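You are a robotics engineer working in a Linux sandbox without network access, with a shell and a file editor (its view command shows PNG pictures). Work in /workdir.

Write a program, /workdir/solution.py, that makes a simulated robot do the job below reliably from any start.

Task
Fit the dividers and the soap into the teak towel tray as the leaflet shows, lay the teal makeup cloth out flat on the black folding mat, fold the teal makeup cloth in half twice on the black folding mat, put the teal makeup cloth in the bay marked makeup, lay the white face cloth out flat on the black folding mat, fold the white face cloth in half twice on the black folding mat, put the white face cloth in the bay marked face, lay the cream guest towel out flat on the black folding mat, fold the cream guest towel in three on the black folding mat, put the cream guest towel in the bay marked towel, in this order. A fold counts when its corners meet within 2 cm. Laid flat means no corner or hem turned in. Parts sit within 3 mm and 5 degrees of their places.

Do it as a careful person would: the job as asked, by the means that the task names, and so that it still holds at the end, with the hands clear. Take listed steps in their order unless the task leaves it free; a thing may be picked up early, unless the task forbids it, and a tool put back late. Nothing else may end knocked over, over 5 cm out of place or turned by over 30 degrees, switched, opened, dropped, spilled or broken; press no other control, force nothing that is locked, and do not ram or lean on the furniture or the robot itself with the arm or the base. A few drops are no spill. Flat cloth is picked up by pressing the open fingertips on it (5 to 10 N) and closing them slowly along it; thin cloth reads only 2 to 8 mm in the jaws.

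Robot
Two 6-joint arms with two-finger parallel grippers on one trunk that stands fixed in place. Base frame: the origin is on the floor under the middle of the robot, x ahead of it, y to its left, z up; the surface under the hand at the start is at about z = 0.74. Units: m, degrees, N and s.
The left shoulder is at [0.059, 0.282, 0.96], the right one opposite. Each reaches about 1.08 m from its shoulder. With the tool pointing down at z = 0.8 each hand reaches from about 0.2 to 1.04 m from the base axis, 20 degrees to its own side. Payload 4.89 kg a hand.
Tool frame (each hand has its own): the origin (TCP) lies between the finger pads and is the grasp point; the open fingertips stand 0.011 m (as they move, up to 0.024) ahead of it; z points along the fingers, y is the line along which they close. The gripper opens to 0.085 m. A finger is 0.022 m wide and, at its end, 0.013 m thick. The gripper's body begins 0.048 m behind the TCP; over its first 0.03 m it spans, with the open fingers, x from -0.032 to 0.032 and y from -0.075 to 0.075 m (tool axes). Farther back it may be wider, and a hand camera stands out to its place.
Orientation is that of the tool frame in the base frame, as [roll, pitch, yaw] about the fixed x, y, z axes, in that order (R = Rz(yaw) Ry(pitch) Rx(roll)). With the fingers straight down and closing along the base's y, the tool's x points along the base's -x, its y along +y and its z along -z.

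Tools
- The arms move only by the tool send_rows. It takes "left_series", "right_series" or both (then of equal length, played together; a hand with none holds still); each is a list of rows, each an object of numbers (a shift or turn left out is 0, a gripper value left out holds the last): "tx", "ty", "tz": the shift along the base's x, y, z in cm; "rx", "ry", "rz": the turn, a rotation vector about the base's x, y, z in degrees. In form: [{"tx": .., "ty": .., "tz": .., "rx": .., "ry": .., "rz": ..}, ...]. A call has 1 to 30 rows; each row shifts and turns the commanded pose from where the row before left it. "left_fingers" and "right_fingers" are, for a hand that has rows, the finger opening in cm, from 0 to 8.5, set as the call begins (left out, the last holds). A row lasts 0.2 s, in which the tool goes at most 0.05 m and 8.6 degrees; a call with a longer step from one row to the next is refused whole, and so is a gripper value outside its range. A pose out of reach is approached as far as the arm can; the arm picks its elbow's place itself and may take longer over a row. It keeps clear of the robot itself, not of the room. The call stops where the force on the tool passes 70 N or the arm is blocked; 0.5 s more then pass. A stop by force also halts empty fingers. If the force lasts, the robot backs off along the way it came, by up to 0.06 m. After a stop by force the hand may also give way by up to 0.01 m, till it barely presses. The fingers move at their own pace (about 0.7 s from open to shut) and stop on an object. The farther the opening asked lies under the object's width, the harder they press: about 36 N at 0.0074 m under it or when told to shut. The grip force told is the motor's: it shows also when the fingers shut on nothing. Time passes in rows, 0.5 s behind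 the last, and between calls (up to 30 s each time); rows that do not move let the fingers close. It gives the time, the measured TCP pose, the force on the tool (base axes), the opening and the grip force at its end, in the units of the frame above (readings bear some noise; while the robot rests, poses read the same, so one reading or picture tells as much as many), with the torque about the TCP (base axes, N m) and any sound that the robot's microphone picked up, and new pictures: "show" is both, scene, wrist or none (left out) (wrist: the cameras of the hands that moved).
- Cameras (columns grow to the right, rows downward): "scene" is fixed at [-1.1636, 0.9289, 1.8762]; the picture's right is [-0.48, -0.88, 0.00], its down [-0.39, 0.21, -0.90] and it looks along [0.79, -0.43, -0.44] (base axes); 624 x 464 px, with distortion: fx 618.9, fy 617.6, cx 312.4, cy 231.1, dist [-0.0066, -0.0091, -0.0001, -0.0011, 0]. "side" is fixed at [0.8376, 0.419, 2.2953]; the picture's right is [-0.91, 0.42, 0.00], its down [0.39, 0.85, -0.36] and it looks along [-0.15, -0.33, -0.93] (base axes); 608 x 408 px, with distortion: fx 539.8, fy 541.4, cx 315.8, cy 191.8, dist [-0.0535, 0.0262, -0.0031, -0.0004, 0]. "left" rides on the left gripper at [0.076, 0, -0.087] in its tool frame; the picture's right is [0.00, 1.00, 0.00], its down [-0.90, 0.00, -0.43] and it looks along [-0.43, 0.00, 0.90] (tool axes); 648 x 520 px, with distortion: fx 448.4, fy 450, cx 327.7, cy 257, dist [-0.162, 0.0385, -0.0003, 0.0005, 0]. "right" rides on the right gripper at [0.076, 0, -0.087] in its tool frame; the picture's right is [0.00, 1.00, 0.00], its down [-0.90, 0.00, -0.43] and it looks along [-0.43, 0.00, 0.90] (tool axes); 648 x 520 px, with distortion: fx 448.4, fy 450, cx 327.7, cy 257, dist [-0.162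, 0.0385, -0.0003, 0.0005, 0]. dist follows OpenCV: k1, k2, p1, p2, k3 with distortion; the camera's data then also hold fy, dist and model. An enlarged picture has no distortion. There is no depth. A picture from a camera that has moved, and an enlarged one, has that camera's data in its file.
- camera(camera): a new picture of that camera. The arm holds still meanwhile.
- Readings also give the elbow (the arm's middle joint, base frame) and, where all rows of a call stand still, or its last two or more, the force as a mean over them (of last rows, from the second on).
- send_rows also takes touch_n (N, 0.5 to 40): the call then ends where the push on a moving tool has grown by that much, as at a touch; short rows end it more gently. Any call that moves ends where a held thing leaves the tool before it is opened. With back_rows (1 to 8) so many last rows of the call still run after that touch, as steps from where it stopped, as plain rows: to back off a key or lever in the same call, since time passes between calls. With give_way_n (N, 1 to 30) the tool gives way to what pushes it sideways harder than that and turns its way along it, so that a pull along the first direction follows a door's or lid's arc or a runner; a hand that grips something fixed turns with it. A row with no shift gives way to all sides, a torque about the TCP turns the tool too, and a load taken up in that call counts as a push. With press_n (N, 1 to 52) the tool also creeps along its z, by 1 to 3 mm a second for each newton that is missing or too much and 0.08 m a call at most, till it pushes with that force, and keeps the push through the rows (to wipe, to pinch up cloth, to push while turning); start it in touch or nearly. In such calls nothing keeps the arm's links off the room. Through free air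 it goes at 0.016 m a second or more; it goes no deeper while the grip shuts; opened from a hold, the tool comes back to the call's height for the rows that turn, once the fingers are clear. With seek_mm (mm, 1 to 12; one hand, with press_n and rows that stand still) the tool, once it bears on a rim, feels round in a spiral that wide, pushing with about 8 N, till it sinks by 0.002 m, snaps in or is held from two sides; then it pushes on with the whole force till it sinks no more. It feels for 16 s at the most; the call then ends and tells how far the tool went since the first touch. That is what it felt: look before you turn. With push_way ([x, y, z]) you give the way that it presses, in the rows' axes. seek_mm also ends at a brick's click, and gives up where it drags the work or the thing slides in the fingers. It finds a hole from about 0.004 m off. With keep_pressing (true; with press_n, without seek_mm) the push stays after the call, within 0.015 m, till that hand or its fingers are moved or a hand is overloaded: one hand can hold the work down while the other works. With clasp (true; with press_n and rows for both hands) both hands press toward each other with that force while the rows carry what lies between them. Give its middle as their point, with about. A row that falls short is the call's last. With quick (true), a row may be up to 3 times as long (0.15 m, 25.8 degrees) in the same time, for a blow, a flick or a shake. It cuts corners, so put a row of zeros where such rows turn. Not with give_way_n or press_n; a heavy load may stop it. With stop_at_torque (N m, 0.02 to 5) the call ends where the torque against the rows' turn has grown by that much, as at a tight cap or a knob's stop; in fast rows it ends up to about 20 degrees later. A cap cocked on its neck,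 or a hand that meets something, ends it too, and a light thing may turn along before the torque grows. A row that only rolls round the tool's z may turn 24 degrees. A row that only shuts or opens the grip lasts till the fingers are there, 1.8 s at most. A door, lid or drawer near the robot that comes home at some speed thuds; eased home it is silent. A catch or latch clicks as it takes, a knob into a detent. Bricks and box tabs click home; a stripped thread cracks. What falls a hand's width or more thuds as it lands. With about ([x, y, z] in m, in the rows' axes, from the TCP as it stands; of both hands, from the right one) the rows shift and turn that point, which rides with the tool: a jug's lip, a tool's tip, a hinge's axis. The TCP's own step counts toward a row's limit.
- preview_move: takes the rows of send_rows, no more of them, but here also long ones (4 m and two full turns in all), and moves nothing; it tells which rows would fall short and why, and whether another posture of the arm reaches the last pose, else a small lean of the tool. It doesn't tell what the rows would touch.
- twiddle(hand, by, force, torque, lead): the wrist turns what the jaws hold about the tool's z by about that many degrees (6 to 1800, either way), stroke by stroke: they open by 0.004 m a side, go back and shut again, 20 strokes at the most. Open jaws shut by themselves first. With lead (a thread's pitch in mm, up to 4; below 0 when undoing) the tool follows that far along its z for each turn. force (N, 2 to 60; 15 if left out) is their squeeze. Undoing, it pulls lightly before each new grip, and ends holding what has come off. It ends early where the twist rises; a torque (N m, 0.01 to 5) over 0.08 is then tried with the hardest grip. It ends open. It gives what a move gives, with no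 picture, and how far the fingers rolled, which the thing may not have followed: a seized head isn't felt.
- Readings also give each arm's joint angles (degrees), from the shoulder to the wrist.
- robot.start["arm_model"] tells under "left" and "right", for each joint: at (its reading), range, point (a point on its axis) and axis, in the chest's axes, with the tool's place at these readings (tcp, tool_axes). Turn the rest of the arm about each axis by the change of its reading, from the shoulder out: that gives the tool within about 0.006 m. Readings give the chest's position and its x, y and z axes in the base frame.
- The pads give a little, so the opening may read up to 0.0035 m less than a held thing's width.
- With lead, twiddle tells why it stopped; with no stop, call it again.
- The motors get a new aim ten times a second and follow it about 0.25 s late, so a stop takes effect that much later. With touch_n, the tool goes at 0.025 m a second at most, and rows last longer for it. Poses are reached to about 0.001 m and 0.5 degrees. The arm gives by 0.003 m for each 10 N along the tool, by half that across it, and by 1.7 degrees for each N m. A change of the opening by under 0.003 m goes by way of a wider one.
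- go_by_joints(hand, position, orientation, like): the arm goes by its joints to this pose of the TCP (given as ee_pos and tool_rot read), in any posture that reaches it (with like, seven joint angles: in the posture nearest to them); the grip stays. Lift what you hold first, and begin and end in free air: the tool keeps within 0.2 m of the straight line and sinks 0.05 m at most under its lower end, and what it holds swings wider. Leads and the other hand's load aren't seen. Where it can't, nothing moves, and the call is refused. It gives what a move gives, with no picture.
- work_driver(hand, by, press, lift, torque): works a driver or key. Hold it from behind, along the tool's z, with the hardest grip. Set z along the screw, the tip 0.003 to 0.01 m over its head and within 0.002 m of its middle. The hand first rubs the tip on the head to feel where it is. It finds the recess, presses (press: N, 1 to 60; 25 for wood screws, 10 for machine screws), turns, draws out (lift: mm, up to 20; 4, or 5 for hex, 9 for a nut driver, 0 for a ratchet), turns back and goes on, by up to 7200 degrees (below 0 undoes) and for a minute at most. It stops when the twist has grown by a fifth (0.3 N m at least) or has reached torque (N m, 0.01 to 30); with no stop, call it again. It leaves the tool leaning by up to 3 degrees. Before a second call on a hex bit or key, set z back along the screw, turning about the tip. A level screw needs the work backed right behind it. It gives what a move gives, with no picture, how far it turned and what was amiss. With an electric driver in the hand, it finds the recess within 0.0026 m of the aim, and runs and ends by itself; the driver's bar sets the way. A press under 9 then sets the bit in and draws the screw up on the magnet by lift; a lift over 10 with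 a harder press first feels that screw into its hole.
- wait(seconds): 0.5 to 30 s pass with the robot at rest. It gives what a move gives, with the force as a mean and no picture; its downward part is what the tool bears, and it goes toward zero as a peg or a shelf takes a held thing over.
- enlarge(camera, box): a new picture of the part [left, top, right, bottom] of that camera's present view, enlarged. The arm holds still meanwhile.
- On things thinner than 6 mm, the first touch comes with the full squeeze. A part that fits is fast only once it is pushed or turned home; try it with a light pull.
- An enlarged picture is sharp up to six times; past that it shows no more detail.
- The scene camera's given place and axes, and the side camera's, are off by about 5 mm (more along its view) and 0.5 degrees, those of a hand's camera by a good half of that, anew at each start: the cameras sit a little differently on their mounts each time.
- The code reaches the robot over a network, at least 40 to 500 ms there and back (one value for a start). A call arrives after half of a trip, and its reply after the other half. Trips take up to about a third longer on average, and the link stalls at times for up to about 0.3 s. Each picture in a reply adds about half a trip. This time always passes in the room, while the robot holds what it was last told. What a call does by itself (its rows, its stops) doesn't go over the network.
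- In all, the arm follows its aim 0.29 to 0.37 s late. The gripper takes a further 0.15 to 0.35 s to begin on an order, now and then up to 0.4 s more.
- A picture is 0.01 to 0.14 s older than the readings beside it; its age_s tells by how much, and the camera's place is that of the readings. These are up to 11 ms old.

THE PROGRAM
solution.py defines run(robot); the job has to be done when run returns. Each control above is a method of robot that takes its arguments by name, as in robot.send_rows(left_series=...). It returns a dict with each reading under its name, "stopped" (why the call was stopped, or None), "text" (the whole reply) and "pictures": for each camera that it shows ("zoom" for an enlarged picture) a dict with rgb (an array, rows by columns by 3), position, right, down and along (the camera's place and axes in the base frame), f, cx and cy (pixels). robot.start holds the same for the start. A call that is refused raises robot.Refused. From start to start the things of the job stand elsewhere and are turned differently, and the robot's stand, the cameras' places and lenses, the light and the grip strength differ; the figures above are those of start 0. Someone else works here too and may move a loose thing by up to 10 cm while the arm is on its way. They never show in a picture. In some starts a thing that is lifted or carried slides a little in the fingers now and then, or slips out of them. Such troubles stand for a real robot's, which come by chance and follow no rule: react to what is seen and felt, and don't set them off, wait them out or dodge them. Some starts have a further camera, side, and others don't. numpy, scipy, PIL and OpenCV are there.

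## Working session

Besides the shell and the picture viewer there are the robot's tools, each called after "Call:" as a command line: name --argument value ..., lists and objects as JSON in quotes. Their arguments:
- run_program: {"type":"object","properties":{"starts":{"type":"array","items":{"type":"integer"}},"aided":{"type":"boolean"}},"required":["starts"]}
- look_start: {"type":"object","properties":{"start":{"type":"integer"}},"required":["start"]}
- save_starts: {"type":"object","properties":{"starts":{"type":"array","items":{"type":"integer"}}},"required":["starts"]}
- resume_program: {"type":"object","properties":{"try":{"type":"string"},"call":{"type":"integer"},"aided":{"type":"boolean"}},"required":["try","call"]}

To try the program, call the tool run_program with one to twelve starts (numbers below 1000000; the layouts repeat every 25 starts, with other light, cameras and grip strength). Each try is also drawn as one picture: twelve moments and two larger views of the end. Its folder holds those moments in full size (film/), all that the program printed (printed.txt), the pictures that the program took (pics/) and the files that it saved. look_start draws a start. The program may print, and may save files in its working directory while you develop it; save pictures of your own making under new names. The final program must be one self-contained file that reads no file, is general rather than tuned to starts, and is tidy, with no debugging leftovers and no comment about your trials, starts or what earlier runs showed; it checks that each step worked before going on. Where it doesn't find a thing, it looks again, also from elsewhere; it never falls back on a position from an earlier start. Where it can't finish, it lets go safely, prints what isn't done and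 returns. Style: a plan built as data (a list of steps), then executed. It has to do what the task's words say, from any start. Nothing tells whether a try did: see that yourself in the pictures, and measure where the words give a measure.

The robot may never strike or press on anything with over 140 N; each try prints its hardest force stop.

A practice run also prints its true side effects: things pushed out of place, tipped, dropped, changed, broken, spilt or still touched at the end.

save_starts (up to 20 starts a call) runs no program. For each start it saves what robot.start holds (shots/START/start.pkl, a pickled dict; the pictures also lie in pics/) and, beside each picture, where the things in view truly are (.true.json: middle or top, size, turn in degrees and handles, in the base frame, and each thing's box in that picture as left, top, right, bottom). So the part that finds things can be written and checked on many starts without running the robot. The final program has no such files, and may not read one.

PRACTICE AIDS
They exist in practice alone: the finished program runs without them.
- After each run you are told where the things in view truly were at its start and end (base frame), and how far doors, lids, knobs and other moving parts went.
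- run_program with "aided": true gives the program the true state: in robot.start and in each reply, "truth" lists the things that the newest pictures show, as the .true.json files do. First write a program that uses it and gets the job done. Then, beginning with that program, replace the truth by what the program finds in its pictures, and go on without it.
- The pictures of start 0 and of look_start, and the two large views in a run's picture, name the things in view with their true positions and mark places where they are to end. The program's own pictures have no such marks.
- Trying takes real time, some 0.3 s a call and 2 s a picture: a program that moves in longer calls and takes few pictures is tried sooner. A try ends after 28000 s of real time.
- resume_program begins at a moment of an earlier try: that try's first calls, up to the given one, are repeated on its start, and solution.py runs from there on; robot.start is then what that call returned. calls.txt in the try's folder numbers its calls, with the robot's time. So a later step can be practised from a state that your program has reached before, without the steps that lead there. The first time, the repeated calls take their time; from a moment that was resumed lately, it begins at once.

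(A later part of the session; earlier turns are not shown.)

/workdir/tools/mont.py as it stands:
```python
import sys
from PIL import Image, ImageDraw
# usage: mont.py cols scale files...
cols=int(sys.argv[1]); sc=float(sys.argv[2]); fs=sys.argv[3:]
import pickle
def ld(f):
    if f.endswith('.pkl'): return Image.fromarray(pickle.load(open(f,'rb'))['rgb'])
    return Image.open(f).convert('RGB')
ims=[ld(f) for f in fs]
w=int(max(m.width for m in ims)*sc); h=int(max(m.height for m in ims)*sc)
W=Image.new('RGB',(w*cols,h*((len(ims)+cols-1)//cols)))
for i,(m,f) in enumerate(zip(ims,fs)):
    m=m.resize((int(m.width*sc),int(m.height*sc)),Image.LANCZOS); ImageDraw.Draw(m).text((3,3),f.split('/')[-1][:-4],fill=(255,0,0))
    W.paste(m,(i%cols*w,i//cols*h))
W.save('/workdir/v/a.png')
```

```bash
cd /workdir; cat dev/p1_motion.py dev/dbg.py
```

```text
import cv2
import numpy as np
from scipy import ndimage, optimize
from scipy.spatial.transform import Rotation

HANDS = ("left", "right")
SIDE = {"left": 1, "right": -1}
OTHER = {"left": "right", "right": "left"}

# The robot (m).
TIP = 0.024                                  # shut fingertips ahead of the TCP
WRIST = 0.242                                # wrist centre behind the TCP
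ARM_LENGTH = 0.805                           # usable distance from shoulder to first wrist joint
LENS = np.array([0.076, 0.0, -0.087])        # hand camera in the tool frame
WIDE = 0.085
FINGERS_DOWN = Rotation.from_euler("xyz", [180, 0, 180], degrees=True)


def note(*a):
    pass


def draw(*a, **k):
    pass


class Trouble(Exception):
    """A move or a check went wrong; the step may be tried again."""


# ---------------------------------------------------------------- geometry

def unit(v):
    return np.asarray(v, float) / max(np.linalg.norm(v), 1e-9)


def heading(v):
    return np.degrees(np.arctan2(v[1], v[0]))


def way(angle):
    return np.array([np.cos(np.radians(angle)), np.sin(np.radians(angle))])


def across(v):
    return np.array([-v[1], v[0]])


def wrap(angle, period=360):
    return (angle + period / 2) % period - period / 2


def pose(xy, z, yaw=0.0, lean=(0.0, 0.0)):
    """Fingertip point, turn about the vertical and the level way the fingers lean (degrees).

    At yaw 0 the jaws close along y and the camera is on the robot's side of the hand."""
    return np.array([xy[0], xy[1], z, yaw, lean[0], lean[1]], float)


def shifted(q, xy=(0.0, 0.0), z=0.0):
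    return q + pose(xy, z)


def rotation_of(q):
    return (Rotation.from_rotvec([q[5], -q[4], 0], degrees=True)
            * Rotation.from_euler("z", q[3], degrees=True) * FINGERS_DOWN)


def tcp_of(q):
    return q[:3] - rotation_of(q).apply([0, 0, TIP])


def shoulder(hand):
    return np.array([0.06, 0.42 * SIDE[hand], 0.96])


def wrist_of(hand, q):
    """Wrist centre, second and first wrist joint, and the shoulder joint in the forearm's plane."""
    axis = rotation_of(q).apply([0, 0, 1])
    wrist = q[:3] - (WRIST + TIP) * axis
    out = (wrist - shoulder(hand))[:2]
    turn = heading(out) + SIDE[hand] * np.degrees(np.arcsin(min(1, 0.134 / np.linalg.norm(out))))
    normal = np.append(across(way(turn)), 0)
    second = wrist - 0.1 * unit(np.cross(axis, normal))
    return wrist, second, second + 0.134 * SIDE[hand] * normal, shoulder(hand)


def arm_stretch(hand, q):
    first, root = wrist_of(hand, q)[2:]
    return np.linalg.norm(first - root)


def arm_spheres(hand, q):
    """Rows of (x, y, z, radius) that roughly fill the hand, its camera, the wrist and the forearm."""
    wrist, second, first, root = wrist_of(hand, q)
    half = (first - root) / 2
    up = unit(np.cross(half, np.cross([0, 0, 1], half)))
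    elbow = root + half + up * np.sqrt(max(0, 0.41 ** 2 - half @ half))
    x, y, z = rotation_of(q).as_matrix().T
    body = q[:3] - 0.09 * z
    links = [(q[:3] - 0.01 * z, body, 0.016), (body - 0.04 * y, body + 0.04 * y, 0.03), (body, wrist - 0.02 * z, 0.042),
             (body, tcp_of(q) + LENS[0] * x + LENS[2] * z, 0.028), (wrist, second, 0.055), (second, first, 0.055),
             (first, elbow, 0.05)]
    return np.vstack([np.c_[np.linspace(a, b, 7), np.full(7, radius)] for a, b, radius in links])


def arm_gap(poses):
    """The room left between the two arms."""
    a, b = (arm_spheres(h, poses[h]) for h in HANDS)
    return (np.linalg.norm(a[:, None, :3] - b[None, :, :3], axis=2) - a[:, None, 3] - b[None, :, 3]).min()


def wrist_roll(hand, q):
    """The angle of the arm's last joint."""
    wrist, second = wrist_of(hand, q)[:2]
    return q[3] + wrap(heading(rotation_of(q).inv().apply(second - wrist)) - q[3])


def in_reach(hand, q, length=ARM_LENGTH):
    return arm_stretch(hand, q) < length and abs(wrist_roll(hand, q)) < 168


def leaned(hand, q, along=None, length=ARM_LENGTH):
    """The pose, leaned just far enough to be in reach (away from the shoulder, or along a line)."""
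    out = unit(q[:2] - shoulder(hand)[:2])
    step = out if along is None else along * np.sign(along @ out)
    q = q.copy()
    for _ in range(45):
        if arm_stretch(hand, q) < length:
            break
        q[4:] += step
    return q


def paired(poses, lines=None, above=0.0):
    """Both poses, leaned as little as will keep them in reach and clear of each other.

    Each hand leans along its line only. The poses stay good that far above. None if no lean will do."""
    apart = unit(poses["left"][:2] - poses["right"][:2])
    choices = {}
    for h, q in poses.items():
        ways = [lines[h]] if lines else [apart, unit(q[:2] - shoulder(h)[:2])]
        tried = [(abs(t), q + pose((0, 0), 0, 0, t * w)) for w in ways for t in range(-32, 33, 4)]
        choices[h] = [c for c in tried if in_reach(h, c[1]) and in_reach(h, shifted(c[1], z=above))]
    pairs = sorted(((a * a + b * b, {"left": p, "right": q}) for a, p in choices["left"] for b, q in choices["right"]),
                   key=lambda pair: pair[0])
    return next((both for _, both in pairs[:150] if arm_gap(both) > 0.02), None)


# ---------------------------------------------------------------- moving

class Arms:
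    """Moves both hands through fingertip poses and keeps the newest readings."""

    def __init__(self, robot):
        self.robot = robot
        self.reading = robot.start
        self.aim = {h: pose((0, 0), 0) for h in HANDS}
        for h in HANDS:
            self.aim[h] = self.measured(h)

    def call(self, name, **arguments):
        try:
            reply = getattr(self.robot, name)(**arguments)
        except self.robot.Refused as refusal:
            raise Trouble(f"{name} was refused: {refusal}")
        if "left_ee_pos" in reply:
            self.reading = reply
        return reply

    def tool(self, hand):
        return (np.array(self.reading[hand + "_ee_pos"]),
                Rotation.from_euler("xyz", self.reading[hand + "_tool_rot"], degrees=True))

    def measured(self, hand):
        tcp, turn = self.tool(hand)
        axis = turn.apply([0, 0, 1])
        lean = unit(axis[:2]) * np.degrees(np.arccos(np.clip(-axis[2], -1, 1)))
        upright = Rotation.from_rotvec([-lean[1], lean[0], 0], degrees=True) * turn
        yaw = heading(-upright.apply([1, 0, 0]))
        yaw = self.aim[hand][3] + wrap(yaw - self.aim[hand][3])
        tip = tcp + TIP * axis
        return pose(tip, tip[2], yaw, lean)

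    def width(self, hand):
        return self.reading[hand + "_grip_width"]

    def force(self, hand):
        return np.array(self.reading[hand + "_force"])

    def go(self, paths, speed=0.24, fingers=None, rest=0, **options):
        """Takes each hand through its list of poses, in step. Returns whether a touch ended it."""
        paths = {h: np.atleast_2d(p) for h, p in paths.items()}
        still = {h: (p == self.aim[h]).all() for h, p in paths.items()}
        track = {h: [self.aim[h] if still[h] else self.measured(h)] for h in paths}
        for i in range(max(len(p) for p in paths.values())):
            legs = {h: (track[h][-1], p[min(i, len(p) - 1)]) for h, p in paths.items()}
            count = 1
            for a, b in legs.values():
                turn = np.hypot(b[3] - a[3], np.linalg.norm(b[4:] - a[4:]))
                length = np.linalg.norm(b[:3] - a[:3])
                count = max(count, turn / 8, length / (0.2 * speed),
                            (length + TIP * np.radians(np.linalg.norm(b[4:] - a[4:]))) / 0.049)
            for h, (a, b) in legs.items():
                track[h] += list(np.linspace(a, b, int(np.ceil(count)) + 1)[1:])
        for poses in track.values():
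            poses += [poses[-1]] * rest
        total = len(next(iter(track.values()))) - 1
        size = int(np.ceil(total / np.ceil(total / 30)))
        for first in range(0, total, size):
            part = {h: poses[first:first + size + 1] for h, poses in track.items()}
            arguments = {h + "_series": [row_between(a, b) for a, b in zip(p, p[1:])] for h, p in part.items()}
            arguments.update({h + "_fingers": round(100 * w, 2) for h, w in (fingers or {}).items() if first == 0})
            stopped = self.call("send_rows", **arguments, **options)["stopped"]
            astray = False
            for h, p in part.items():
                self.aim[h] = p[-1]
                now = self.measured(h)
                off = np.linalg.norm(now[:3] - p[-1][:3]) > 0.012 or np.abs(now[3:] - p[-1][3:]).max() > 4
                if stopped or off or "press_n" in options:
                    self.aim[h] = now
                astray |= off and "press_n" not in options
            if stopped and "as much as was asked" in stopped:
                return True
            if stopped or astray:
                raise Trouble(stopped or "an arm fell short of its aim")
        return False

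    def travel(self, goals, **options):
        """A free move by the first route on which the arms keep clear of each other."""
        now, end = dict(self.aim), {**self.aim, **goals}
        wide = [{h: shifted(q[h], (-0.04, 0.13 * SIDE[h])) for h in HANDS} for q in (now, end)]
        routes = [[end], [{**now, "left": end["left"]}, end], [{**now, "right": end["right"]}, end],
                  [wide[1], end], [*wide, end]]

        def room(route):
            return min(arm_gap({h: a[h] + t * (b[h] - a[h]) for h in HANDS})
                       for a, b in zip([now] + route, route) for t in np.linspace(0.1, 1, 8))

        route = next((r for r in routes if room(r) > 0.015), None) or max(routes, key=room)
        self.go({h: [stop[h] for stop in route] for h in HANDS}, **options)

    def settle(self, hand, q):
        """Repeats a short move until the hand reads as standing just there."""
        for _ in range(4):
            self.go({hand: q + 1e-9 * (self.aim[hand] == q)}, speed=0.08, rest=1)
            miss = self.measured(hand) - q
            note("settle", 1000 * miss[:3], miss[3:])
            if np.abs(miss[:3]).max() < 0.0005 and np.abs(miss[3:]).max() < 0.2:
                break

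    def clear_away(self):
        """Opens the hands and lifts them, as far as they will go."""
        for attempt in (lambda: self.stay(HANDS, fingers={h: min(WIDE, self.width(h) + 0.015) for h in HANDS}),
                        *(lambda h=h: self.go({h: leaned(h, shifted(self.aim[h], z=max(0, 0.9 - self.aim[h][2])))})
                          for h in HANDS)):
            try:
                attempt()
            except Trouble:
                pass

    def stay(self, hands, rows=1, **options):
        return self.go({h: self.aim[h] for h in hands}, rest=rows - 1, **options)


def row_between(a, b):
    shift = 100 * (tcp_of(b) - tcp_of(a))
    turn = (rotation_of(b) * rotation_of(a).inv()).as_rotvec(degrees=True)
    return {k: round(float(v), 4) for k, v in zip(("tx", "ty", "tz", "rx", "ry", "rz"), (*shift, *turn))}

"""dev-only logging and pictures"""
import time, pickle, os, sys, numpy as np, cv2, json
from PIL import Image
def build(parts=None):
    import glob
    src=''.join(open(f).read() for f in sorted(glob.glob('/workdir/dev/p[0-9]*_*.py')))
    return src
def load(f):
    if f.endswith('.pkl'): return pickle.load(open(f,'rb'))
    p=json.load(open(f[:-4]+'.json')); p={k:(np.array(v) if isinstance(v,list) else v) for k,v in p.items()}
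    p['rgb']=np.array(Image.open(f).convert('RGB')); return p
def chart_rgb(c):
    g=c.light+4.7; im=np.exp(np.stack([g+c.red-0.16,g,g+c.blue+0.16],-1)); im[~c.seen]=0
    return np.ascontiguousarray(np.clip(im,0,255).astype(np.uint8))
def px(c,xy): return tuple(int(v) for v in np.round((np.asarray(xy)[:2]-c.origin)/c.cell)[::-1])
class Spy:
    def __init__(s,robot):
        s._r=robot; s.start=robot.start; s.Refused=robot.Refused; s.n=0; s.f=open('log.txt','w'); s.truth={}; s.k=0; s.t=0
        s._t(robot.start); s.t0=time.time()
    def _t(s,r):
        for t in r.get('truth') or []: s.truth[t['name']]=t
    def say(s,*a):
        with np.printoptions(precision=3,suppress=True,linewidth=200): print('#',*a,file=s.f,flush=True)
    def save(s,im,tag):
        s.k+=1; Image.fromarray(im).save(f'd{s.k:03d}_c{s.n}_{tag}.jpg',quality=88)
    def __getattr__(s,name):
        def f(**k):
            t=time.time(); r=getattr(s._r,name)(**k); s.n+=1; s._t(r)
            if 'time_s' in r and 'left_ee_pos' in r:
                s.t=r['time_s']
                hs=[h for h in('left','right') if h+'_series' in k or k.get('hand')==h]
                note=' '.join(l for l in r['text'].split('\n') if not l.startswith(('time_s','left','right','chest','head')))
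                if 'as much as was asked' in note: note='TOUCH'
                o={a:b for a,b in k.items() if 'series' not in a}
                print(s.n,f"t={r['time_s']} ({time.time()-t:.0f})",len(k.get('left_series',k.get('right_series',[]))),o or '',*[f"{h[0].upper()} {r[h+'_ee_pos']} {[round(v) for v in r[h+'_tool_rot']]} F{r[h+'_force']} w{r[h+'_grip_width']} g{r[h+'_grasp_force']}".replace(', ',',') for h in hs],note[:300],file=s.f,flush=True)
            else: print(s.n,name,k if name!='preview_move' else r['text'],file=s.f,flush=True)
            return r
        return f
TAG=['v']
def hook(core,spy):
    core.note=spy.say
    def draw(c,b,cloth=None,marks=(),tag=None):
        spy.save(render(core,c,b,cloth,marks),tag or TAG[0])
    core.draw=draw
def render(core,c,b,cloth=None,marks=()):
    im=chart_rgb(c)
    if b is not None:
        cv2.polylines(im,[np.array([px(c,p) for p in b.outline])],True,(255,0,0),1)
        if cloth is not None:
            for k in core.corners_of(b):
                cv2.putText(im,f'{k.angle:.0f}',px(c,k.point),0,0.5,(255,255,0),1)
            for h in core.hems_of(b,cloth)[:1]: cv2.line(im,px(c,h.start),px(c,h.end),(0,255,0) if h.whole else (0,128,255),2)
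    for m in marks: cv2.circle(im,px(c,m),4,(255,0,255),-1)
    return im

def guarded(spy,f):
    import traceback
    try: f()
    except Exception as e:
        spy.say('EXC',traceback.format_exc()); print('EXC',repr(e)[:200])
def keep(name,views):
    pickle.dump([(v.rgb,v.told,v.place,v.axes,v.focal,v.centre,v.dist) for v in views],open(name+'.pkl','wb'))
def views(core,f):
    out=[]
    for rgb,told,place,axes,focal,centre,dist in pickle.load(open(f,'rb')):
        v=core.View(dict(rgb=rgb,position=place,right=axes[0],down=axes[1],along=axes[2],f=focal[0],fy=focal[1],cx=centre[0],cy=centre[1],dist=dist)); out.append(v)
    return out
def layout():
    return int(os.getcwd().split('start')[-1].split('_')[0])
```

Call:
run_program --starts '[0,1,2,3,4,6,7,9,14,17,18,19]' --aided true

```text
start 0: the program ran to its end; ended at 155 s after 91 calls; force stops 0; side effects: tw teal is still touched; picture: runs/012_start0/film.png
truly, at the start (base frame, m): long divider middle [0.901, -0.446, 0.767], turned -89.0 degrees; short divider middle [0.868, -0.424, 0.767], turned -89.0 degrees; green bath soap middle [0.828, -0.15, 0.755], turned 159.0 degrees; teal makeup cloth middle [0.508, 0.282, 0.755]; black folding mat top [0.595, -0.07, 0.743], turned -90.0 degrees; bay marked makeup top [0.729, -0.374, 0.746], turned -90.0 degrees; white face cloth middle [0.751, 0.317, 0.758]; bay marked face top [0.547, -0.374, 0.746], turned -90.0 degrees; cream guest towel middle [0.825, 0.059, 0.76]; bay marked towel top [0.669, -0.532, 0.746], turned -90.0 degrees; teak towel tray middle [0.638, -0.45, 0.766], turned -90.0 degrees; slotted beech block middle [0.885, -0.367, 0.75], turned -89.0 degrees; slotted beech block middle [0.887, -0.482, 0.75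], turned -89.0 degrees
truly, at the end (base frame, m): long divider middle [0.901, -0.446, 0.767], turned -89.0 degrees; short divider middle [0.868, -0.424, 0.767], turned -89.0 degrees; green bath soap middle [0.828, -0.15, 0.755], turned 159.0 degrees; teal makeup cloth middle [0.626, -0.078, 0.76]; black folding mat top [0.595, -0.07, 0.743], turned -90.0 degrees; bay marked makeup top [0.729, -0.374, 0.746], turned -90.0 degrees; white face cloth middle [0.751, 0.317, 0.758]; bay marked face top [0.547, -0.374, 0.746], turned -90.0 degrees; cream guest towel middle [0.825, 0.059, 0.76]; bay marked towel top [0.669, -0.532, 0.746], turned -90.0 degrees; teak towel tray middle [0.638, -0.45, 0.766], turned -90.0 degrees; slotted beech block middle [0.885, -0.367, 0.75], turned -89.0 degrees; slotted beech block middle [0.887, -0.482, 0.75], turned -89.0 degrees
EXC Trouble('stopped in row 8 (left hand): the held thing left the tool; the commanded pose is now the measured one')

start 1: the program ran to its end; ended at 320 s after 143 calls; force stops 0; side effects: none; picture: runs/012_start1/film.png
truly, at the start (base frame, m): long divider middle [0.947, -0.036, 0.767], turned -84.0 degrees; short divider middle [0.912, -0.017, 0.767], turned -84.0 degrees; green bath soap middle [0.877, 0.241, 0.755], turned 9.0 degrees; teal makeup cloth middle [0.594, 0.628, 0.759]; black folding mat top [0.645, 0.28, 0.743], turned -90.0 degrees; white face cloth middle [0.841, 0.695, 0.757]; cream guest towel middle [0.88, 0.415, 0.762]; bay marked towel top [0.719, -0.182, 0.746], turned -90.0 degrees
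truly, at the end (base frame, m): long divider middle [0.947, -0.036, 0.767], turned -84.0 degrees; short divider middle [0.912, -0.017, 0.767], turned -84.0 degrees; green bath soap middle [0.877, 0.241, 0.755], turned 9.0 degrees; teal makeup cloth middle [0.594, 0.628, 0.759]; black folding mat top [0.645, 0.28, 0.743], turned -90.0 degrees; bay marked makeup top [0.779, -0.024, 0.746], turned -90.0 degrees; white face cloth middle [0.638, 0.268, 0.76]; cream guest towel middle [0.88, 0.415, 0.762]; bay marked towel top [0.719, -0.182, 0.746], turned -90.0 degrees; teak towel tray middle [0.688, -0.1, 0.766], turned -90.0 degrees; slotted beech block middle [0.924, 0.042, 0.75], turned -84.0 degrees

start 2: the program ran to its end; ended at 238 s after 112 calls; force stops 0; side effects: tw towel is still touched; picture: runs/012_start2/film.png
truly, at the start (base frame, m): long divider middle [0.968, -0.569, 0.767], turned -79.0 degrees; short divider middle [0.932, -0.554, 0.767], turned -79.0 degrees; green bath soap middle [0.867, -0.261, 0.755], turned -63.0 degrees; teal makeup cloth middle [0.553, 0.125, 0.761]; black folding mat top [0.645, -0.22, 0.743], turned -90.0 degrees; bay marked makeup top [0.779, -0.524, 0.746], turned -90.0 degrees; white face cloth middle [0.806, 0.23, 0.758]; bay marked face top [0.597, -0.524, 0.746], turned -90.0 degrees; cream guest towel middle [0.932, -0.119, 0.759]; bay marked towel top [0.719, -0.682, 0.746], turned -90.0 degrees; teak towel tray middle [0.688, -0.6, 0.766], turned -90.0 degrees; slotted beech block middle [0.938, -0.494, 0.75], turned -79.0 degrees
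truly, at the end (base frame, m): long divider middle [0.968, -0.569, 0.767], turned -79.0 degrees; short divider middle [0.932, -0.554, 0.767], turned -79.0 degrees; green bath soap middle [0.867, -0.261, 0.755], turned -63.0 degrees; teal makeup cloth middle [0.553, 0.125, 0.761]; black folding mat top [0.645, -0.22, 0.743], turned -90.0 degrees; bay marked makeup top [0.779, -0.524, 0.746], turned -90.0 degrees; white face cloth middle [0.806, 0.23, 0.758]; bay marked face top [0.597, -0.524, 0.746], turned -90.0 degrees; cream guest towel middle [0.666, -0.232, 0.749]; bay marked towel top [0.719, -0.682, 0.746], turned -90.0 degrees; teak towel tray middle [0.688, -0.6, 0.766], turned -90.0 degrees; slotted beech block middle [0.938, -0.494, 0.75], turned -79.0 degrees
EXC Trouble('the pinch is empty')

start 3: the program ran to its end; ended at 158 s after 82 calls; force stops 0; side effects: tw teal is still touched; picture: runs/012_start3/film.png
truly, at the start (base frame, m): long divider middle [0.898, -0.253, 0.767], turned -85.0 degrees; short divider middle [0.864, -0.234, 0.767], turned -85.0 degrees; green bath soap middle [0.834, -0.032, 0.755], turned 99.0 degrees; teal makeup cloth middle [0.535, 0.361, 0.762]; black folding mat top [0.595, 0.03, 0.743], turned -90.0 degrees; bay marked makeup top [0.729, -0.274, 0.746], turned -90.0 degrees; white face cloth middle [0.764, 0.385, 0.759]; bay marked face top [0.547, -0.274, 0.746], turned -90.0 degrees; cream guest towel middle [0.896, 0.097, 0.763]; bay marked towel top [0.669, -0.432, 0.746], turned -90.0 degrees
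truly, at the end (base frame, m): long divider middle [0.898, -0.253, 0.767], turned -85.0 degrees; short divider middle [0.864, -0.234, 0.767], turned -85.0 degrees; green bath soap middle [0.834, -0.032, 0.755], turned 99.0 degrees; teal makeup cloth middle [0.613, 0.153, 0.754]; black folding mat top [0.595, 0.03, 0.743], turned -90.0 degrees; bay marked makeup top [0.729, -0.274, 0.746], turned -90.0 degrees; white face cloth middle [0.764, 0.385, 0.759]; bay marked face top [0.547, -0.274, 0.746], turned -90.0 degrees; cream guest towel middle [0.896, 0.097, 0.763]; bay marked towel top [0.669, -0.432, 0.746], turned -90.0 degrees; slotted beech block middle [0.877, -0.175, 0.75], turned -85.0 degrees; teak towel tray middle [0.638, -0.35, 0.766], turned -90.0 degrees
EXC Trouble('the pinch is empty')

start 4: the program ran to its end; ended at 318 s after 123 calls; force stops 0; side effects: none; picture: runs/012_start4/film.png
truly, at the start (base frame, m): long divider middle [0.959, -0.332, 0.767], turned -95.0 degrees; short divider middle [0.928, -0.307, 0.767], turned -95.0 degrees; green bath soap middle [0.916, -0.094, 0.755], turned -21.0 degrees; teal makeup cloth middle [0.65, 0.279, 0.76]; black folding mat top [0.645, -0.07, 0.743], turned -90.0 degrees; bay marked makeup top [0.779, -0.374, 0.746], turned -90.0 degrees; white face cloth middle [0.827, 0.335, 0.757]; bay marked face top [0.597, -0.374, 0.746], turned -90.0 degrees; cream guest towel middle [0.924, 0.012, 0.763]; bay marked towel top [0.719, -0.532, 0.746], turned -90.0 degrees
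truly, at the end (base frame, m): long divider middle [0.959, -0.332, 0.767], turned -95.0 degrees; short divider middle [0.928, -0.307, 0.767], turned -95.0 degrees; green bath soap middle [0.916, -0.094, 0.755], turned -21.0 degrees; teal makeup cloth middle [0.65, 0.279, 0.76]; black folding mat top [0.645, -0.07, 0.743], turned -90.0 degrees; bay marked makeup top [0.779, -0.374, 0.746], turned -90.0 degrees; white face cloth middle [0.64, -0.062, 0.762]; bay marked face top [0.597, -0.374, 0.746], turned -90.0 degrees; cream guest towel middle [0.924, 0.012, 0.763]; bay marked towel top [0.719, -0.532, 0.746], turned -90.0 degrees; slotted beech block middle [0.951, -0.251, 0.75], turned -95.0 degrees; teak towel tray middle [0.688, -0.45, 0.766], turned -90.0 degrees; slotted beech block middle [0.941, -0.366, 0.75], turned -95.0 degrees

start 6: the program ran to its end; ended at 197 s after 91 calls; force stops 0; side effects: tw towel is still touched; picture: runs/012_start6/film.png
truly, at the start (base frame, m): long divider middle [0.944, -0.377, 0.767], turned -94.0 degrees; short divider middle [0.913, -0.352, 0.767], turned -94.0 degrees; green bath soap middle [0.877, -0.075, 0.755], turned -100.0 degrees; teal makeup cloth middle [0.617, 0.408, 0.761]; black folding mat top [0.645, 0.03, 0.743], turned -90.0 degrees; bay marked makeup top [0.779, -0.274, 0.746], turned -90.0 degrees; white face cloth middle [0.805, 0.369, 0.759]; bay marked face top [0.597, -0.274, 0.746], turned -90.0 degrees; cream guest towel middle [0.955, 0.13, 0.76]; bay marked towel top [0.719, -0.432, 0.746], turned -90.0 degrees; teak towel tray middle [0.688, -0.35, 0.766], turned -90.0 degrees
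truly, at the end (base frame, m): long divider middle [0.944, -0.377, 0.767], turned -94.0 degrees; short divider middle [0.913, -0.352, 0.767], turned -94.0 degrees; green bath soap middle [0.877, -0.075, 0.755], turned -100.0 degrees; teal makeup cloth middle [0.617, 0.408, 0.761]; black folding mat top [0.645, 0.03, 0.743], turned -90.0 degrees; bay marked makeup top [0.779, -0.274, 0.746], turned -90.0 degrees; white face cloth middle [0.805, 0.369, 0.759]; bay marked face top [0.597, -0.274, 0.746], turned -90.0 degrees; cream guest towel middle [0.641, 0.083, 0.751]; teak towel tray middle [0.688, -0.35, 0.766], turned -90.0 degrees; slotted beech block middle [0.935, -0.296, 0.75], turned -94.0 degrees
EXC Trouble('the pinch is empty')

start 7: the program ran to its end; ended at 348 s after 128 calls; force stops 0; side effects: none; picture: runs/012_start7/film.png
truly, at the start (base frame, m): long divider middle [0.872, -0.356, 0.767], turned -84.0 degrees; short divider middle [0.837, -0.337, 0.767], turned -84.0 degrees; green bath soap middle [0.826, -0.032, 0.755], turned 64.0 degrees; teal makeup cloth middle [0.482, 0.301, 0.762]; black folding mat top [0.545, -0.02, 0.743], turned -90.0 degrees; bay marked makeup top [0.679, -0.324, 0.746], turned -90.0 degrees; white face cloth middle [0.743, 0.357, 0.757]; bay marked face top [0.497, -0.324, 0.746], turned -90.0 degrees; cream guest towel middle [0.834, 0.099, 0.758]; bay marked towel top [0.619, -0.482, 0.746], turned -90.0 degrees; teak towel tray middle [0.588, -0.4, 0.766], turned -90.0 degrees; slotted beech block middle [0.849, -0.278, 0.75], turned -84.0 degrees; slotted beech block middle [0.861, -0.392, 0.75], turned -84.0 degrees; leaflet middle [1.02, -0.419, 0.873], turned -90.0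 degrees
truly, at the end (base frame, m): long divider middle [0.872, -0.356, 0.767], turned -84.0 degrees; short divider middle [0.837, -0.337, 0.767], turned -84.0 degrees; green bath soap middle [0.826, -0.032, 0.755], turned 64.0 degrees; teal makeup cloth middle [0.524, -0.033, 0.762]; black folding mat top [0.545, -0.02, 0.743], turned -90.0 degrees; bay marked makeup top [0.679, -0.324, 0.746], turned -90.0 degrees; white face cloth middle [0.743, 0.357, 0.757]; bay marked face top [0.497, -0.324, 0.746], turned -90.0 degrees; cream guest towel middle [0.834, 0.099, 0.758]; bay marked towel top [0.619, -0.482, 0.746], turned -90.0 degrees; slotted beech block middle [0.849, -0.278, 0.75], turned -84.0 degrees; teak towel tray middle [0.588, -0.4, 0.766], turned -90.0 degrees

start 9: the program ran to its end; ended at 217 s after 105 calls; force stops 0; side effects: tw white is still touched; picture: runs/012_start9/film.png
truly, at the start (base frame, m): long divider middle [0.945, -0.203, 0.767], turned -88.0 degrees; short divider middle [0.911, -0.181, 0.767], turned -88.0 degrees; green bath soap middle [0.923, 0.038, 0.755], turned 105.0 degrees; teal makeup cloth middle [0.593, 0.381, 0.763]; black folding mat top [0.645, 0.08, 0.743], turned -90.0 degrees; bay marked makeup top [0.779, -0.224, 0.746], turned -90.0 degrees; white face cloth middle [0.789, 0.493, 0.757]; bay marked face top [0.597, -0.224, 0.746], turned -90.0 degrees; cream guest towel middle [0.902, 0.222, 0.757]; bay marked towel top [0.719, -0.382, 0.746], turned -90.0 degrees; teak towel tray middle [0.688, -0.3, 0.766], turned -90.0 degrees; slotted beech block middle [0.931, -0.238, 0.75], turned -88.0 degrees; slotted beech block middle [0.927, -0.123, 0.75], turned -88.0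 degrees
truly, at the end (base frame, m): long divider middle [0.945, -0.203, 0.767], turned -88.0 degrees; short divider middle [0.911, -0.181, 0.767], turned -88.0 degrees; green bath soap middle [0.923, 0.038, 0.755], turned 105.0 degrees; teal makeup cloth middle [0.593, 0.381, 0.763]; black folding mat top [0.645, 0.08, 0.743], turned -90.0 degrees; bay marked makeup top [0.779, -0.224, 0.746], turned -90.0 degrees; white face cloth middle [0.656, 0.081, 0.745]; bay marked face top [0.597, -0.224, 0.746], turned -90.0 degrees; cream guest towel middle [0.902, 0.222, 0.757]; bay marked towel top [0.719, -0.382, 0.746], turned -90.0 degrees; teak towel tray middle [0.688, -0.3, 0.766], turned -90.0 degrees; slotted beech block middle [0.927, -0.123, 0.75], turned -88.0 degrees; slotted beech block middle [0.931, -0.238, 0.75], turned -88.0 degrees
EXC Trouble('the pinch is empty')

start 14: the program ran to its end; ended at 130 s after 74 calls; force stops 0; side effects: none; picture: runs/012_start14/film.png
truly, at the start (base frame, m): long divider middle [0.989, -0.509, 0.767], turned -89.0 degrees; short divider middle [0.955, -0.488, 0.767], turned -89.0 degrees; green bath soap middle [0.936, -0.248, 0.755], turned -87.0 degrees; teal makeup cloth middle [0.655, 0.215, 0.758]; black folding mat top [0.695, -0.17, 0.743], turned -90.0 degrees; bay marked makeup top [0.829, -0.474, 0.746], turned -90.0 degrees; white face cloth middle [0.864, 0.162, 0.758]; bay marked face top [0.647, -0.474, 0.746], turned -90.0 degrees; cream guest towel middle [0.955, -0.108, 0.759]; bay marked towel top [0.769, -0.632, 0.746], turned -90.0 degrees
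truly, at the end (base frame, m): long divider middle [0.989, -0.509, 0.767], turned -89.0 degrees; short divider middle [0.955, -0.488, 0.767], turned -89.0 degrees; green bath soap middle [0.936, -0.248, 0.755], turned -87.0 degrees; teal makeup cloth middle [0.655, 0.215, 0.758]; black folding mat top [0.695, -0.17, 0.743], turned -90.0 degrees; bay marked makeup top [0.829, -0.474, 0.746], turned -90.0 degrees; white face cloth middle [0.864, 0.162, 0.758]; bay marked face top [0.647, -0.474, 0.746], turned -90.0 degrees; cream guest towel middle [0.715, -0.017, 0.755]; bay marked towel top [0.769, -0.632, 0.746], turned -90.0 degrees
EXC Trouble("the two hands can't take the cloth there")

start 17: the program ran to its end; ended at 135 s after 82 calls; force stops 0; side effects: tw teal is still touched; picture: runs/012_start17/film.png
truly, at the start (base frame, m): long divider middle [0.844, -0.338, 0.767], turned -86.0 degrees; short divider middle [0.81, -0.318, 0.767], turned -86.0 degrees; green bath soap middle [0.823, -0.032, 0.755], turned -80.0 degrees; teal makeup cloth middle [0.517, 0.366, 0.759]; bay marked makeup top [0.679, -0.274, 0.746], turned -90.0 degrees; white face cloth middle [0.718, 0.449, 0.758]; bay marked face top [0.497, -0.274, 0.746], turned -90.0 degrees; cream guest towel middle [0.82, 0.156, 0.763]; bay marked towel top [0.619, -0.432, 0.746], turned -90.0 degrees; teak towel tray middle [0.588, -0.35, 0.766], turned -90.0 degrees
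truly, at the end (base frame, m): long divider middle [0.844, -0.338, 0.767], turned -86.0 degrees; short divider middle [0.81, -0.318, 0.767], turned -86.0 degrees; green bath soap middle [0.823, -0.032, 0.755], turned -80.0 degrees; teal makeup cloth middle [0.574, 0.028, 0.751]; black folding mat top [0.545, 0.03, 0.743], turned -90.0 degrees; bay marked makeup top [0.679, -0.274, 0.746], turned -90.0 degrees; white face cloth middle [0.718, 0.449, 0.758]; bay marked face top [0.497, -0.274, 0.746], turned -90.0 degrees; cream guest towel middle [0.82, 0.156, 0.763]; bay marked towel top [0.619, -0.432, 0.746], turned -90.0 degrees; teak towel tray middle [0.588, -0.35, 0.766], turned -90.0 degrees; slotted beech block middle [0.823, -0.26, 0.75], turned -86.0 degrees; slotted beech block middle [0.832, -0.374, 0.75], turned -86.0 degrees
EXC Trouble('the pinch is empty')

start 18: the program ran to its end; ended at 261 s after 119 calls; force stops 0; side effects: tw white is still touched; picture: runs/012_start18/film.png
truly, at the start (base frame, m): long divider middle [0.899, -0.33, 0.767], turned -90.0 degrees; short divider middle [0.866, -0.308, 0.767], turned -90.0 degrees; green bath soap middle [0.86, -0.012, 0.755], turned 43.0 degrees; teal makeup cloth middle [0.563, 0.379, 0.761]; black folding mat top [0.595, 0.03, 0.743], turned -90.0 degrees; bay marked makeup top [0.729, -0.274, 0.746], turned -90.0 degrees; white face cloth middle [0.792, 0.466, 0.756]; bay marked face top [0.547, -0.274, 0.746], turned -90.0 degrees; cream guest towel middle [0.9, 0.167, 0.763]; bay marked towel top [0.669, -0.432, 0.746], turned -90.0 degrees; teak towel tray middle [0.638, -0.35, 0.766], turned -90.0 degrees
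truly, at the end (base frame, m): long divider middle [0.899, -0.33, 0.767], turned -90.0 degrees; short divider middle [0.866, -0.308, 0.767], turned -90.0 degrees; green bath soap middle [0.86, -0.012, 0.755], turned 43.0 degrees; teal makeup cloth middle [0.563, 0.379, 0.761]; black folding mat top [0.595, 0.03, 0.743], turned -90.0 degrees; bay marked makeup top [0.729, -0.274, 0.746], turned -90.0 degrees; white face cloth middle [0.556, 0.022, 0.748]; bay marked face top [0.547, -0.274, 0.746], turned -90.0 degrees; cream guest towel middle [0.9, 0.167, 0.763]; bay marked towel top [0.669, -0.432, 0.746], turned -90.0 degrees; teak towel tray middle [0.638, -0.35, 0.766], turned -90.0 degrees; slotted beech block middle [0.885, -0.366, 0.75], turned -90.0 degrees
EXC Trouble('the pinch is empty')

start 19: the program ran to its end; ended at 209 s after 99 calls; force stops 0; side effects: none; picture: runs/012_start19/film.png
truly, at the start (base frame, m): long divider middle [0.961, -0.215, 0.767], turned -88.0 degrees; short divider middle [0.927, -0.194, 0.767], turned -88.0 degrees; green bath soap middle [0.855, 0.039, 0.755], turned -180.0 degrees; teal makeup cloth middle [0.587, 0.401, 0.761]; black folding mat top [0.645, 0.08, 0.743], turned -90.0 degrees; bay marked makeup top [0.779, -0.224, 0.746], turned -90.0 degrees; white face cloth middle [0.83, 0.45, 0.757]; bay marked face top [0.597, -0.224, 0.746], turned -90.0 degrees; cream guest towel middle [0.924, 0.197, 0.764]; bay marked towel top [0.719, -0.382, 0.746], turned -90.0 degrees
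truly, at the end (base frame, m): long divider middle [0.961, -0.215, 0.767], turned -88.0 degrees; short divider middle [0.927, -0.194, 0.767], turned -88.0 degrees; green bath soap middle [0.855, 0.039, 0.755], turned -180.0 degrees; teal makeup cloth middle [0.587, 0.401, 0.761]; black folding mat top [0.645, 0.08, 0.743], turned -90.0 degrees; bay marked makeup top [0.779, -0.224, 0.746], turned -90.0 degrees; white face cloth middle [0.83, 0.45, 0.757]; bay marked face top [0.597, -0.224, 0.746], turned -90.0 degrees; cream guest towel middle [0.647, -0.011, 0.747]; bay marked towel top [0.719, -0.382, 0.746], turned -90.0 degrees; teak towel tray middle [0.688, -0.3, 0.766], turned -90.0 degrees
```

```bash
cd /workdir; cat tools/grid.py; for s in 0 1 2 3 4 6 7 9 14 17 18 19; do echo "== $s: $(ls runs/012_start$s | grep '^d' | sed 's/d0\(..\)_c[0-9]*_/\1/; s/.jpg//' | tr '\n' ' ')"; grep -E '^# (TROUBLE|pinched|spread|drag_out|laid)' runs/012_start$s/log.txt | cut -c1-190 | sed "s/{'turn.*'g':/g/; s/'//g" | head -0; done; grep -h '^# TROUBLE' runs/012_start*/log.txt | cut -c1-100| sort | uniq -c
```

```text
import sys,glob,os
from PIL import Image, ImageDraw
# grid.py RUNPREFIX [scale] [pattern] [maxcols] [starts...]: one row per start
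pre=sys.argv[1]; sc=float(sys.argv[2]) if len(sys.argv)>2 else 0.4; pat=sys.argv[3] if len(sys.argv)>3 else 'd*.jpg'
mc=int(sys.argv[4]) if len(sys.argv)>4 else 7
ds=sorted(glob.glob(f'/workdir/runs/{pre}_*'),key=lambda d:int(d.split('start')[-1].split('_')[0]))
if len(sys.argv)>5: ds=[d for d in ds if d.split('start')[-1].split('_')[0] in sys.argv[5:]]
rows=[]
for d in ds:
    fs=sorted(glob.glob(d+'/'+pat))
    for i in range(0,len(fs),mc): rows.append((d,fs[i:i+mc]))
if os.environ.get('FLAT'):
    al=[(d,f) for d,fs in rows for f in fs]; rows=[(None,al[i:i+mc]) for i in range(0,len(al),mc)]
else: rows=[(d,[(d,f) for f in fs]) for d,fs in rows]
ims={f:Image.open(f).convert('RGB') for d,fs in rows for _,f in fs}
w=int(max(m.width for m in ims.values())*sc); h=int(max(m.height for m in ims.values())*sc)
W=Image.new('RGB',(w*max(len(fs) for d,fs in rows),h*len(rows)))
for r,(_,fs) in enumerate(rows):
    for i,(d,f) in enumerate(fs):
        m=ims[f]; m=m.resize((int(m.width*sc),int(m.height*sc)),Image.LANCZOS)
        ImageDraw.Draw(m).text((3,3),'s'+d.split('start')[-1]+' '+os.path.basename(f)[:-4],fill=(255,255,0)); W.paste(m,(i*w,r*h))
W.save('/workdir/v/a.png'); print(W.size)
== 0: 01v 02v 03v 04v 05fail 06fail 07fail 08fail 09fail 10fail 11fail 
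== 1: 01v 02fail 03v 04fail 05v 06v 07g0drop1 08v 09v 10fail 11v 12fold 13fold 
== 2: 01v 02v 03v 04v 05v 06fail 07v 08fail 09v 10fail 11fail 
== 3: 01v 02v 03fail 04fail 05fail 06fail 07fail 08fail 09fail 10fail 11fail 
== 4: 01v 02fail 03fail 04fail 05v 06v 07g0drop0 08g0press0 09g0lean0 10g0drop1 11fold 12fold 
== 6: 01v 02v 03v 04v 05fail 06fail 07fail 08fail 09fail 10fail 11fail 
== 7: 01v 02v 03v 04v 05fail 06v 07fail 08v 09v 10fail 11fold 12fold 
== 9: 01v 02v 03v 04g2drop1 05v 06g1lean0 07g1lean1 08fail 
== 14: 01v 02v 03fail 04fail 05fail 06fail 07fail 08fail 09fail 10fail 11fail 
== 17: 01v 02v 03v 04fail 05fail 06fail 07fail 08fail 09fail 10fail 11fail 
== 18: 01v 02v 03fail 04g1drop1 05v 06v 07g2press0 08v 09g2drop0 10g2drop1 
== 19: 01v 02v 03v 04fail 05fail 06fail 07g0plain0 08g0drop0 09fold 10fold 
      1 # TROUBLE stopped in row 6 (left hand): the held thing left the tool; the commanded pose is now the 
      1 # TROUBLE stopped in row 7 (left hand): the held thing left the tool; the commanded pose is now the 
      7 # TROUBLE the pinch is empty
     46 # TROUBLE the two hands can't take the cloth there
```

```bash
cd /workdir; python tools/grid.py 012 0.3 'd*.jpg' 13 1 4 7 9 18 19; cp v/a.png v/b.png; python tools/grid.py 012 0.3 'd00[1-6]*.jpg' 6 0 2 3 6 14 17
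```

```text
(2808, 864)
(1296, 864)
```

View /workdir/v/b.png

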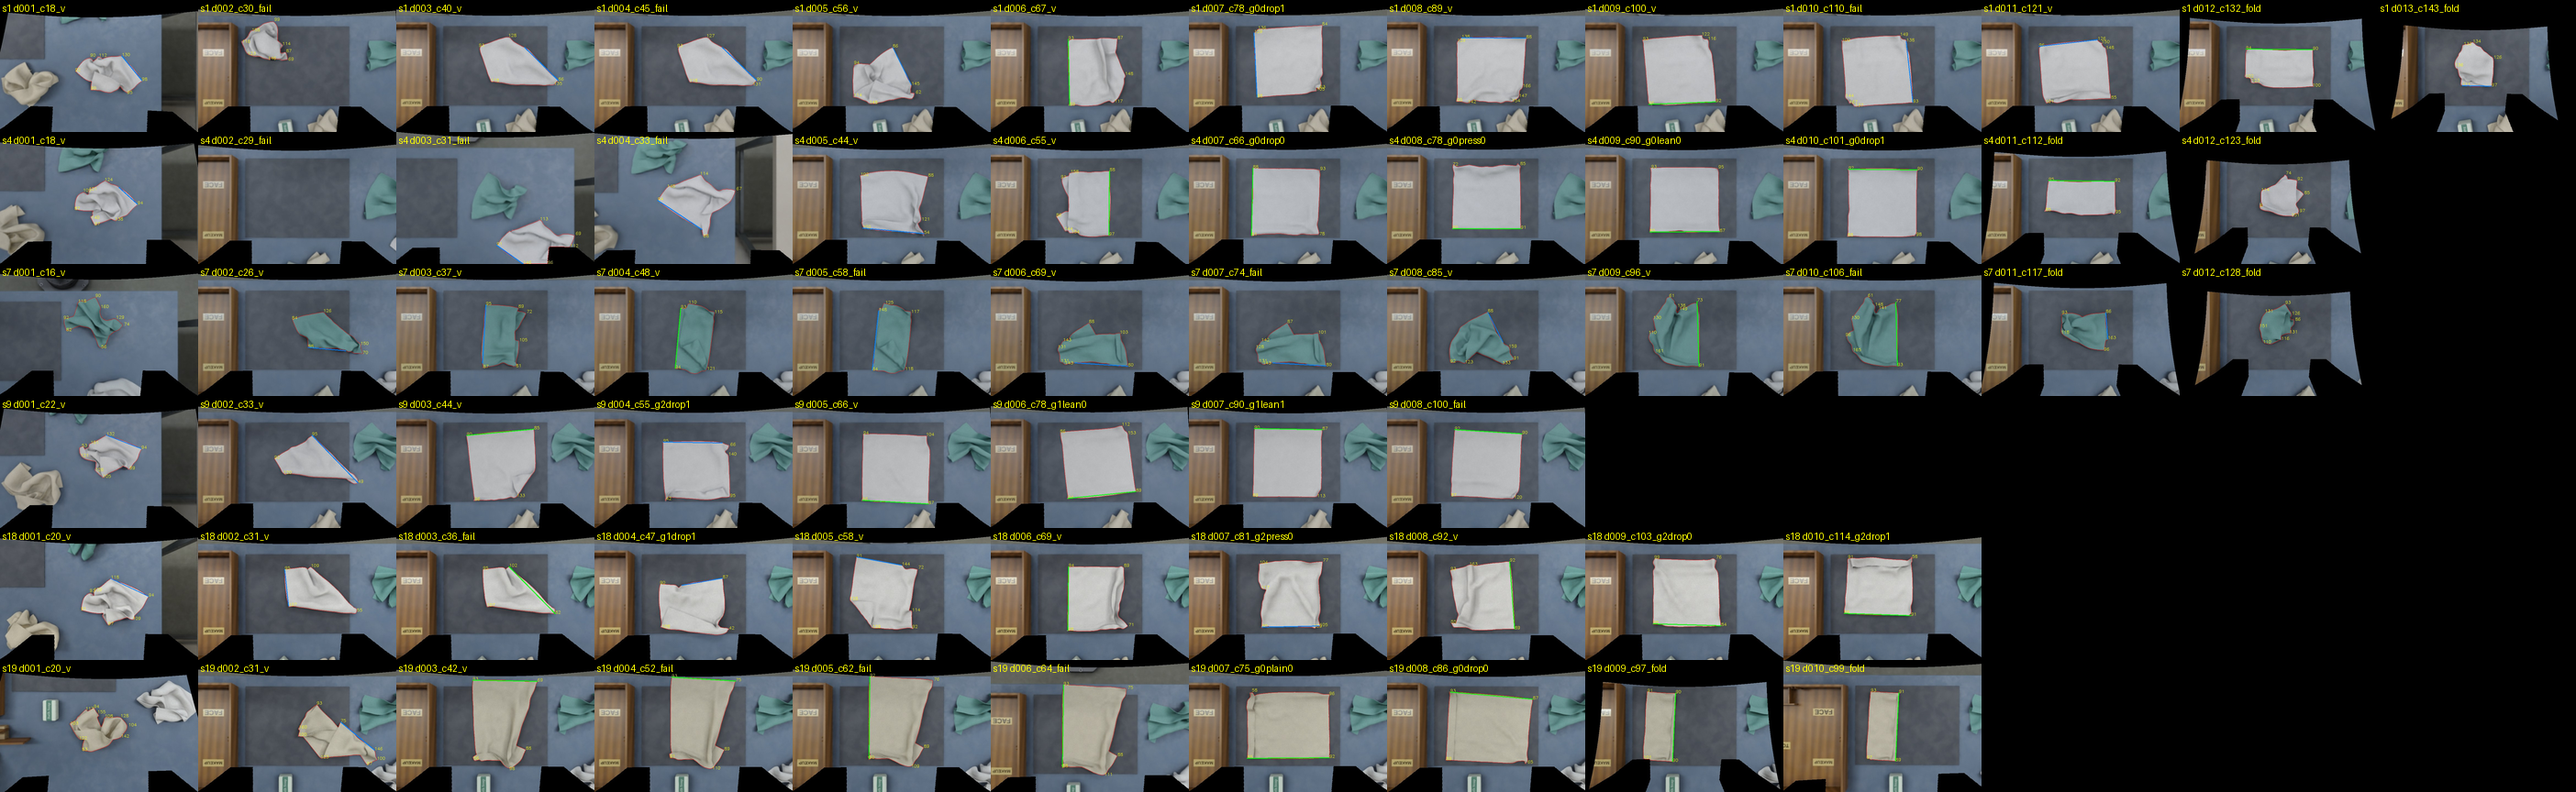

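View /workdir/v/a.png

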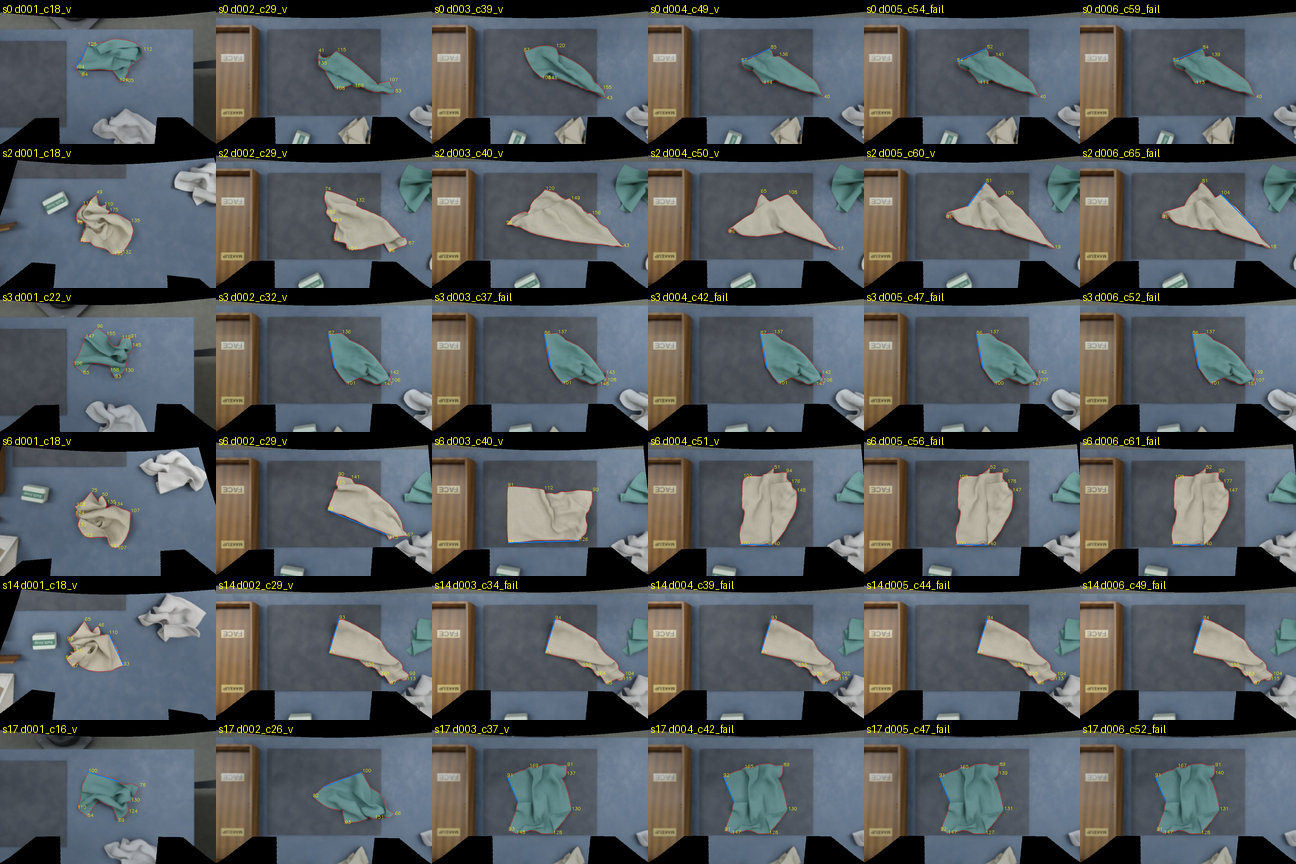

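```bash
cd /workdir; python tools/mont.py 4 0.7 runs/012_start4/d00[7-9]*.jpg runs/012_start4/d01*.jpg runs/012_start19/d00[89]*.jpg runs/012_start9/d00[67]*.jpg runs/012_start1/d01[23]*.jpg; ls runs/012_start4/pics | tail -20;  ls runs/012_start19/pics | tail -10
```

```text
071_right.json
071_right.png
086_right.json
086_right.png
101_right.json
101_right.png
115_right.json
115_right.png
128_right.json
128_right.png
135_left.json
135_left.png
135_right.json
135_right.png
141_right.json
141_right.png
148_right.json
148_right.png
153_right.json
153_right.png
111_left.json
111_left.png
118_left.json
118_left.png
118_right.json
118_right.png
124_left.json
124_left.png
127_left.json
127_left.png
```

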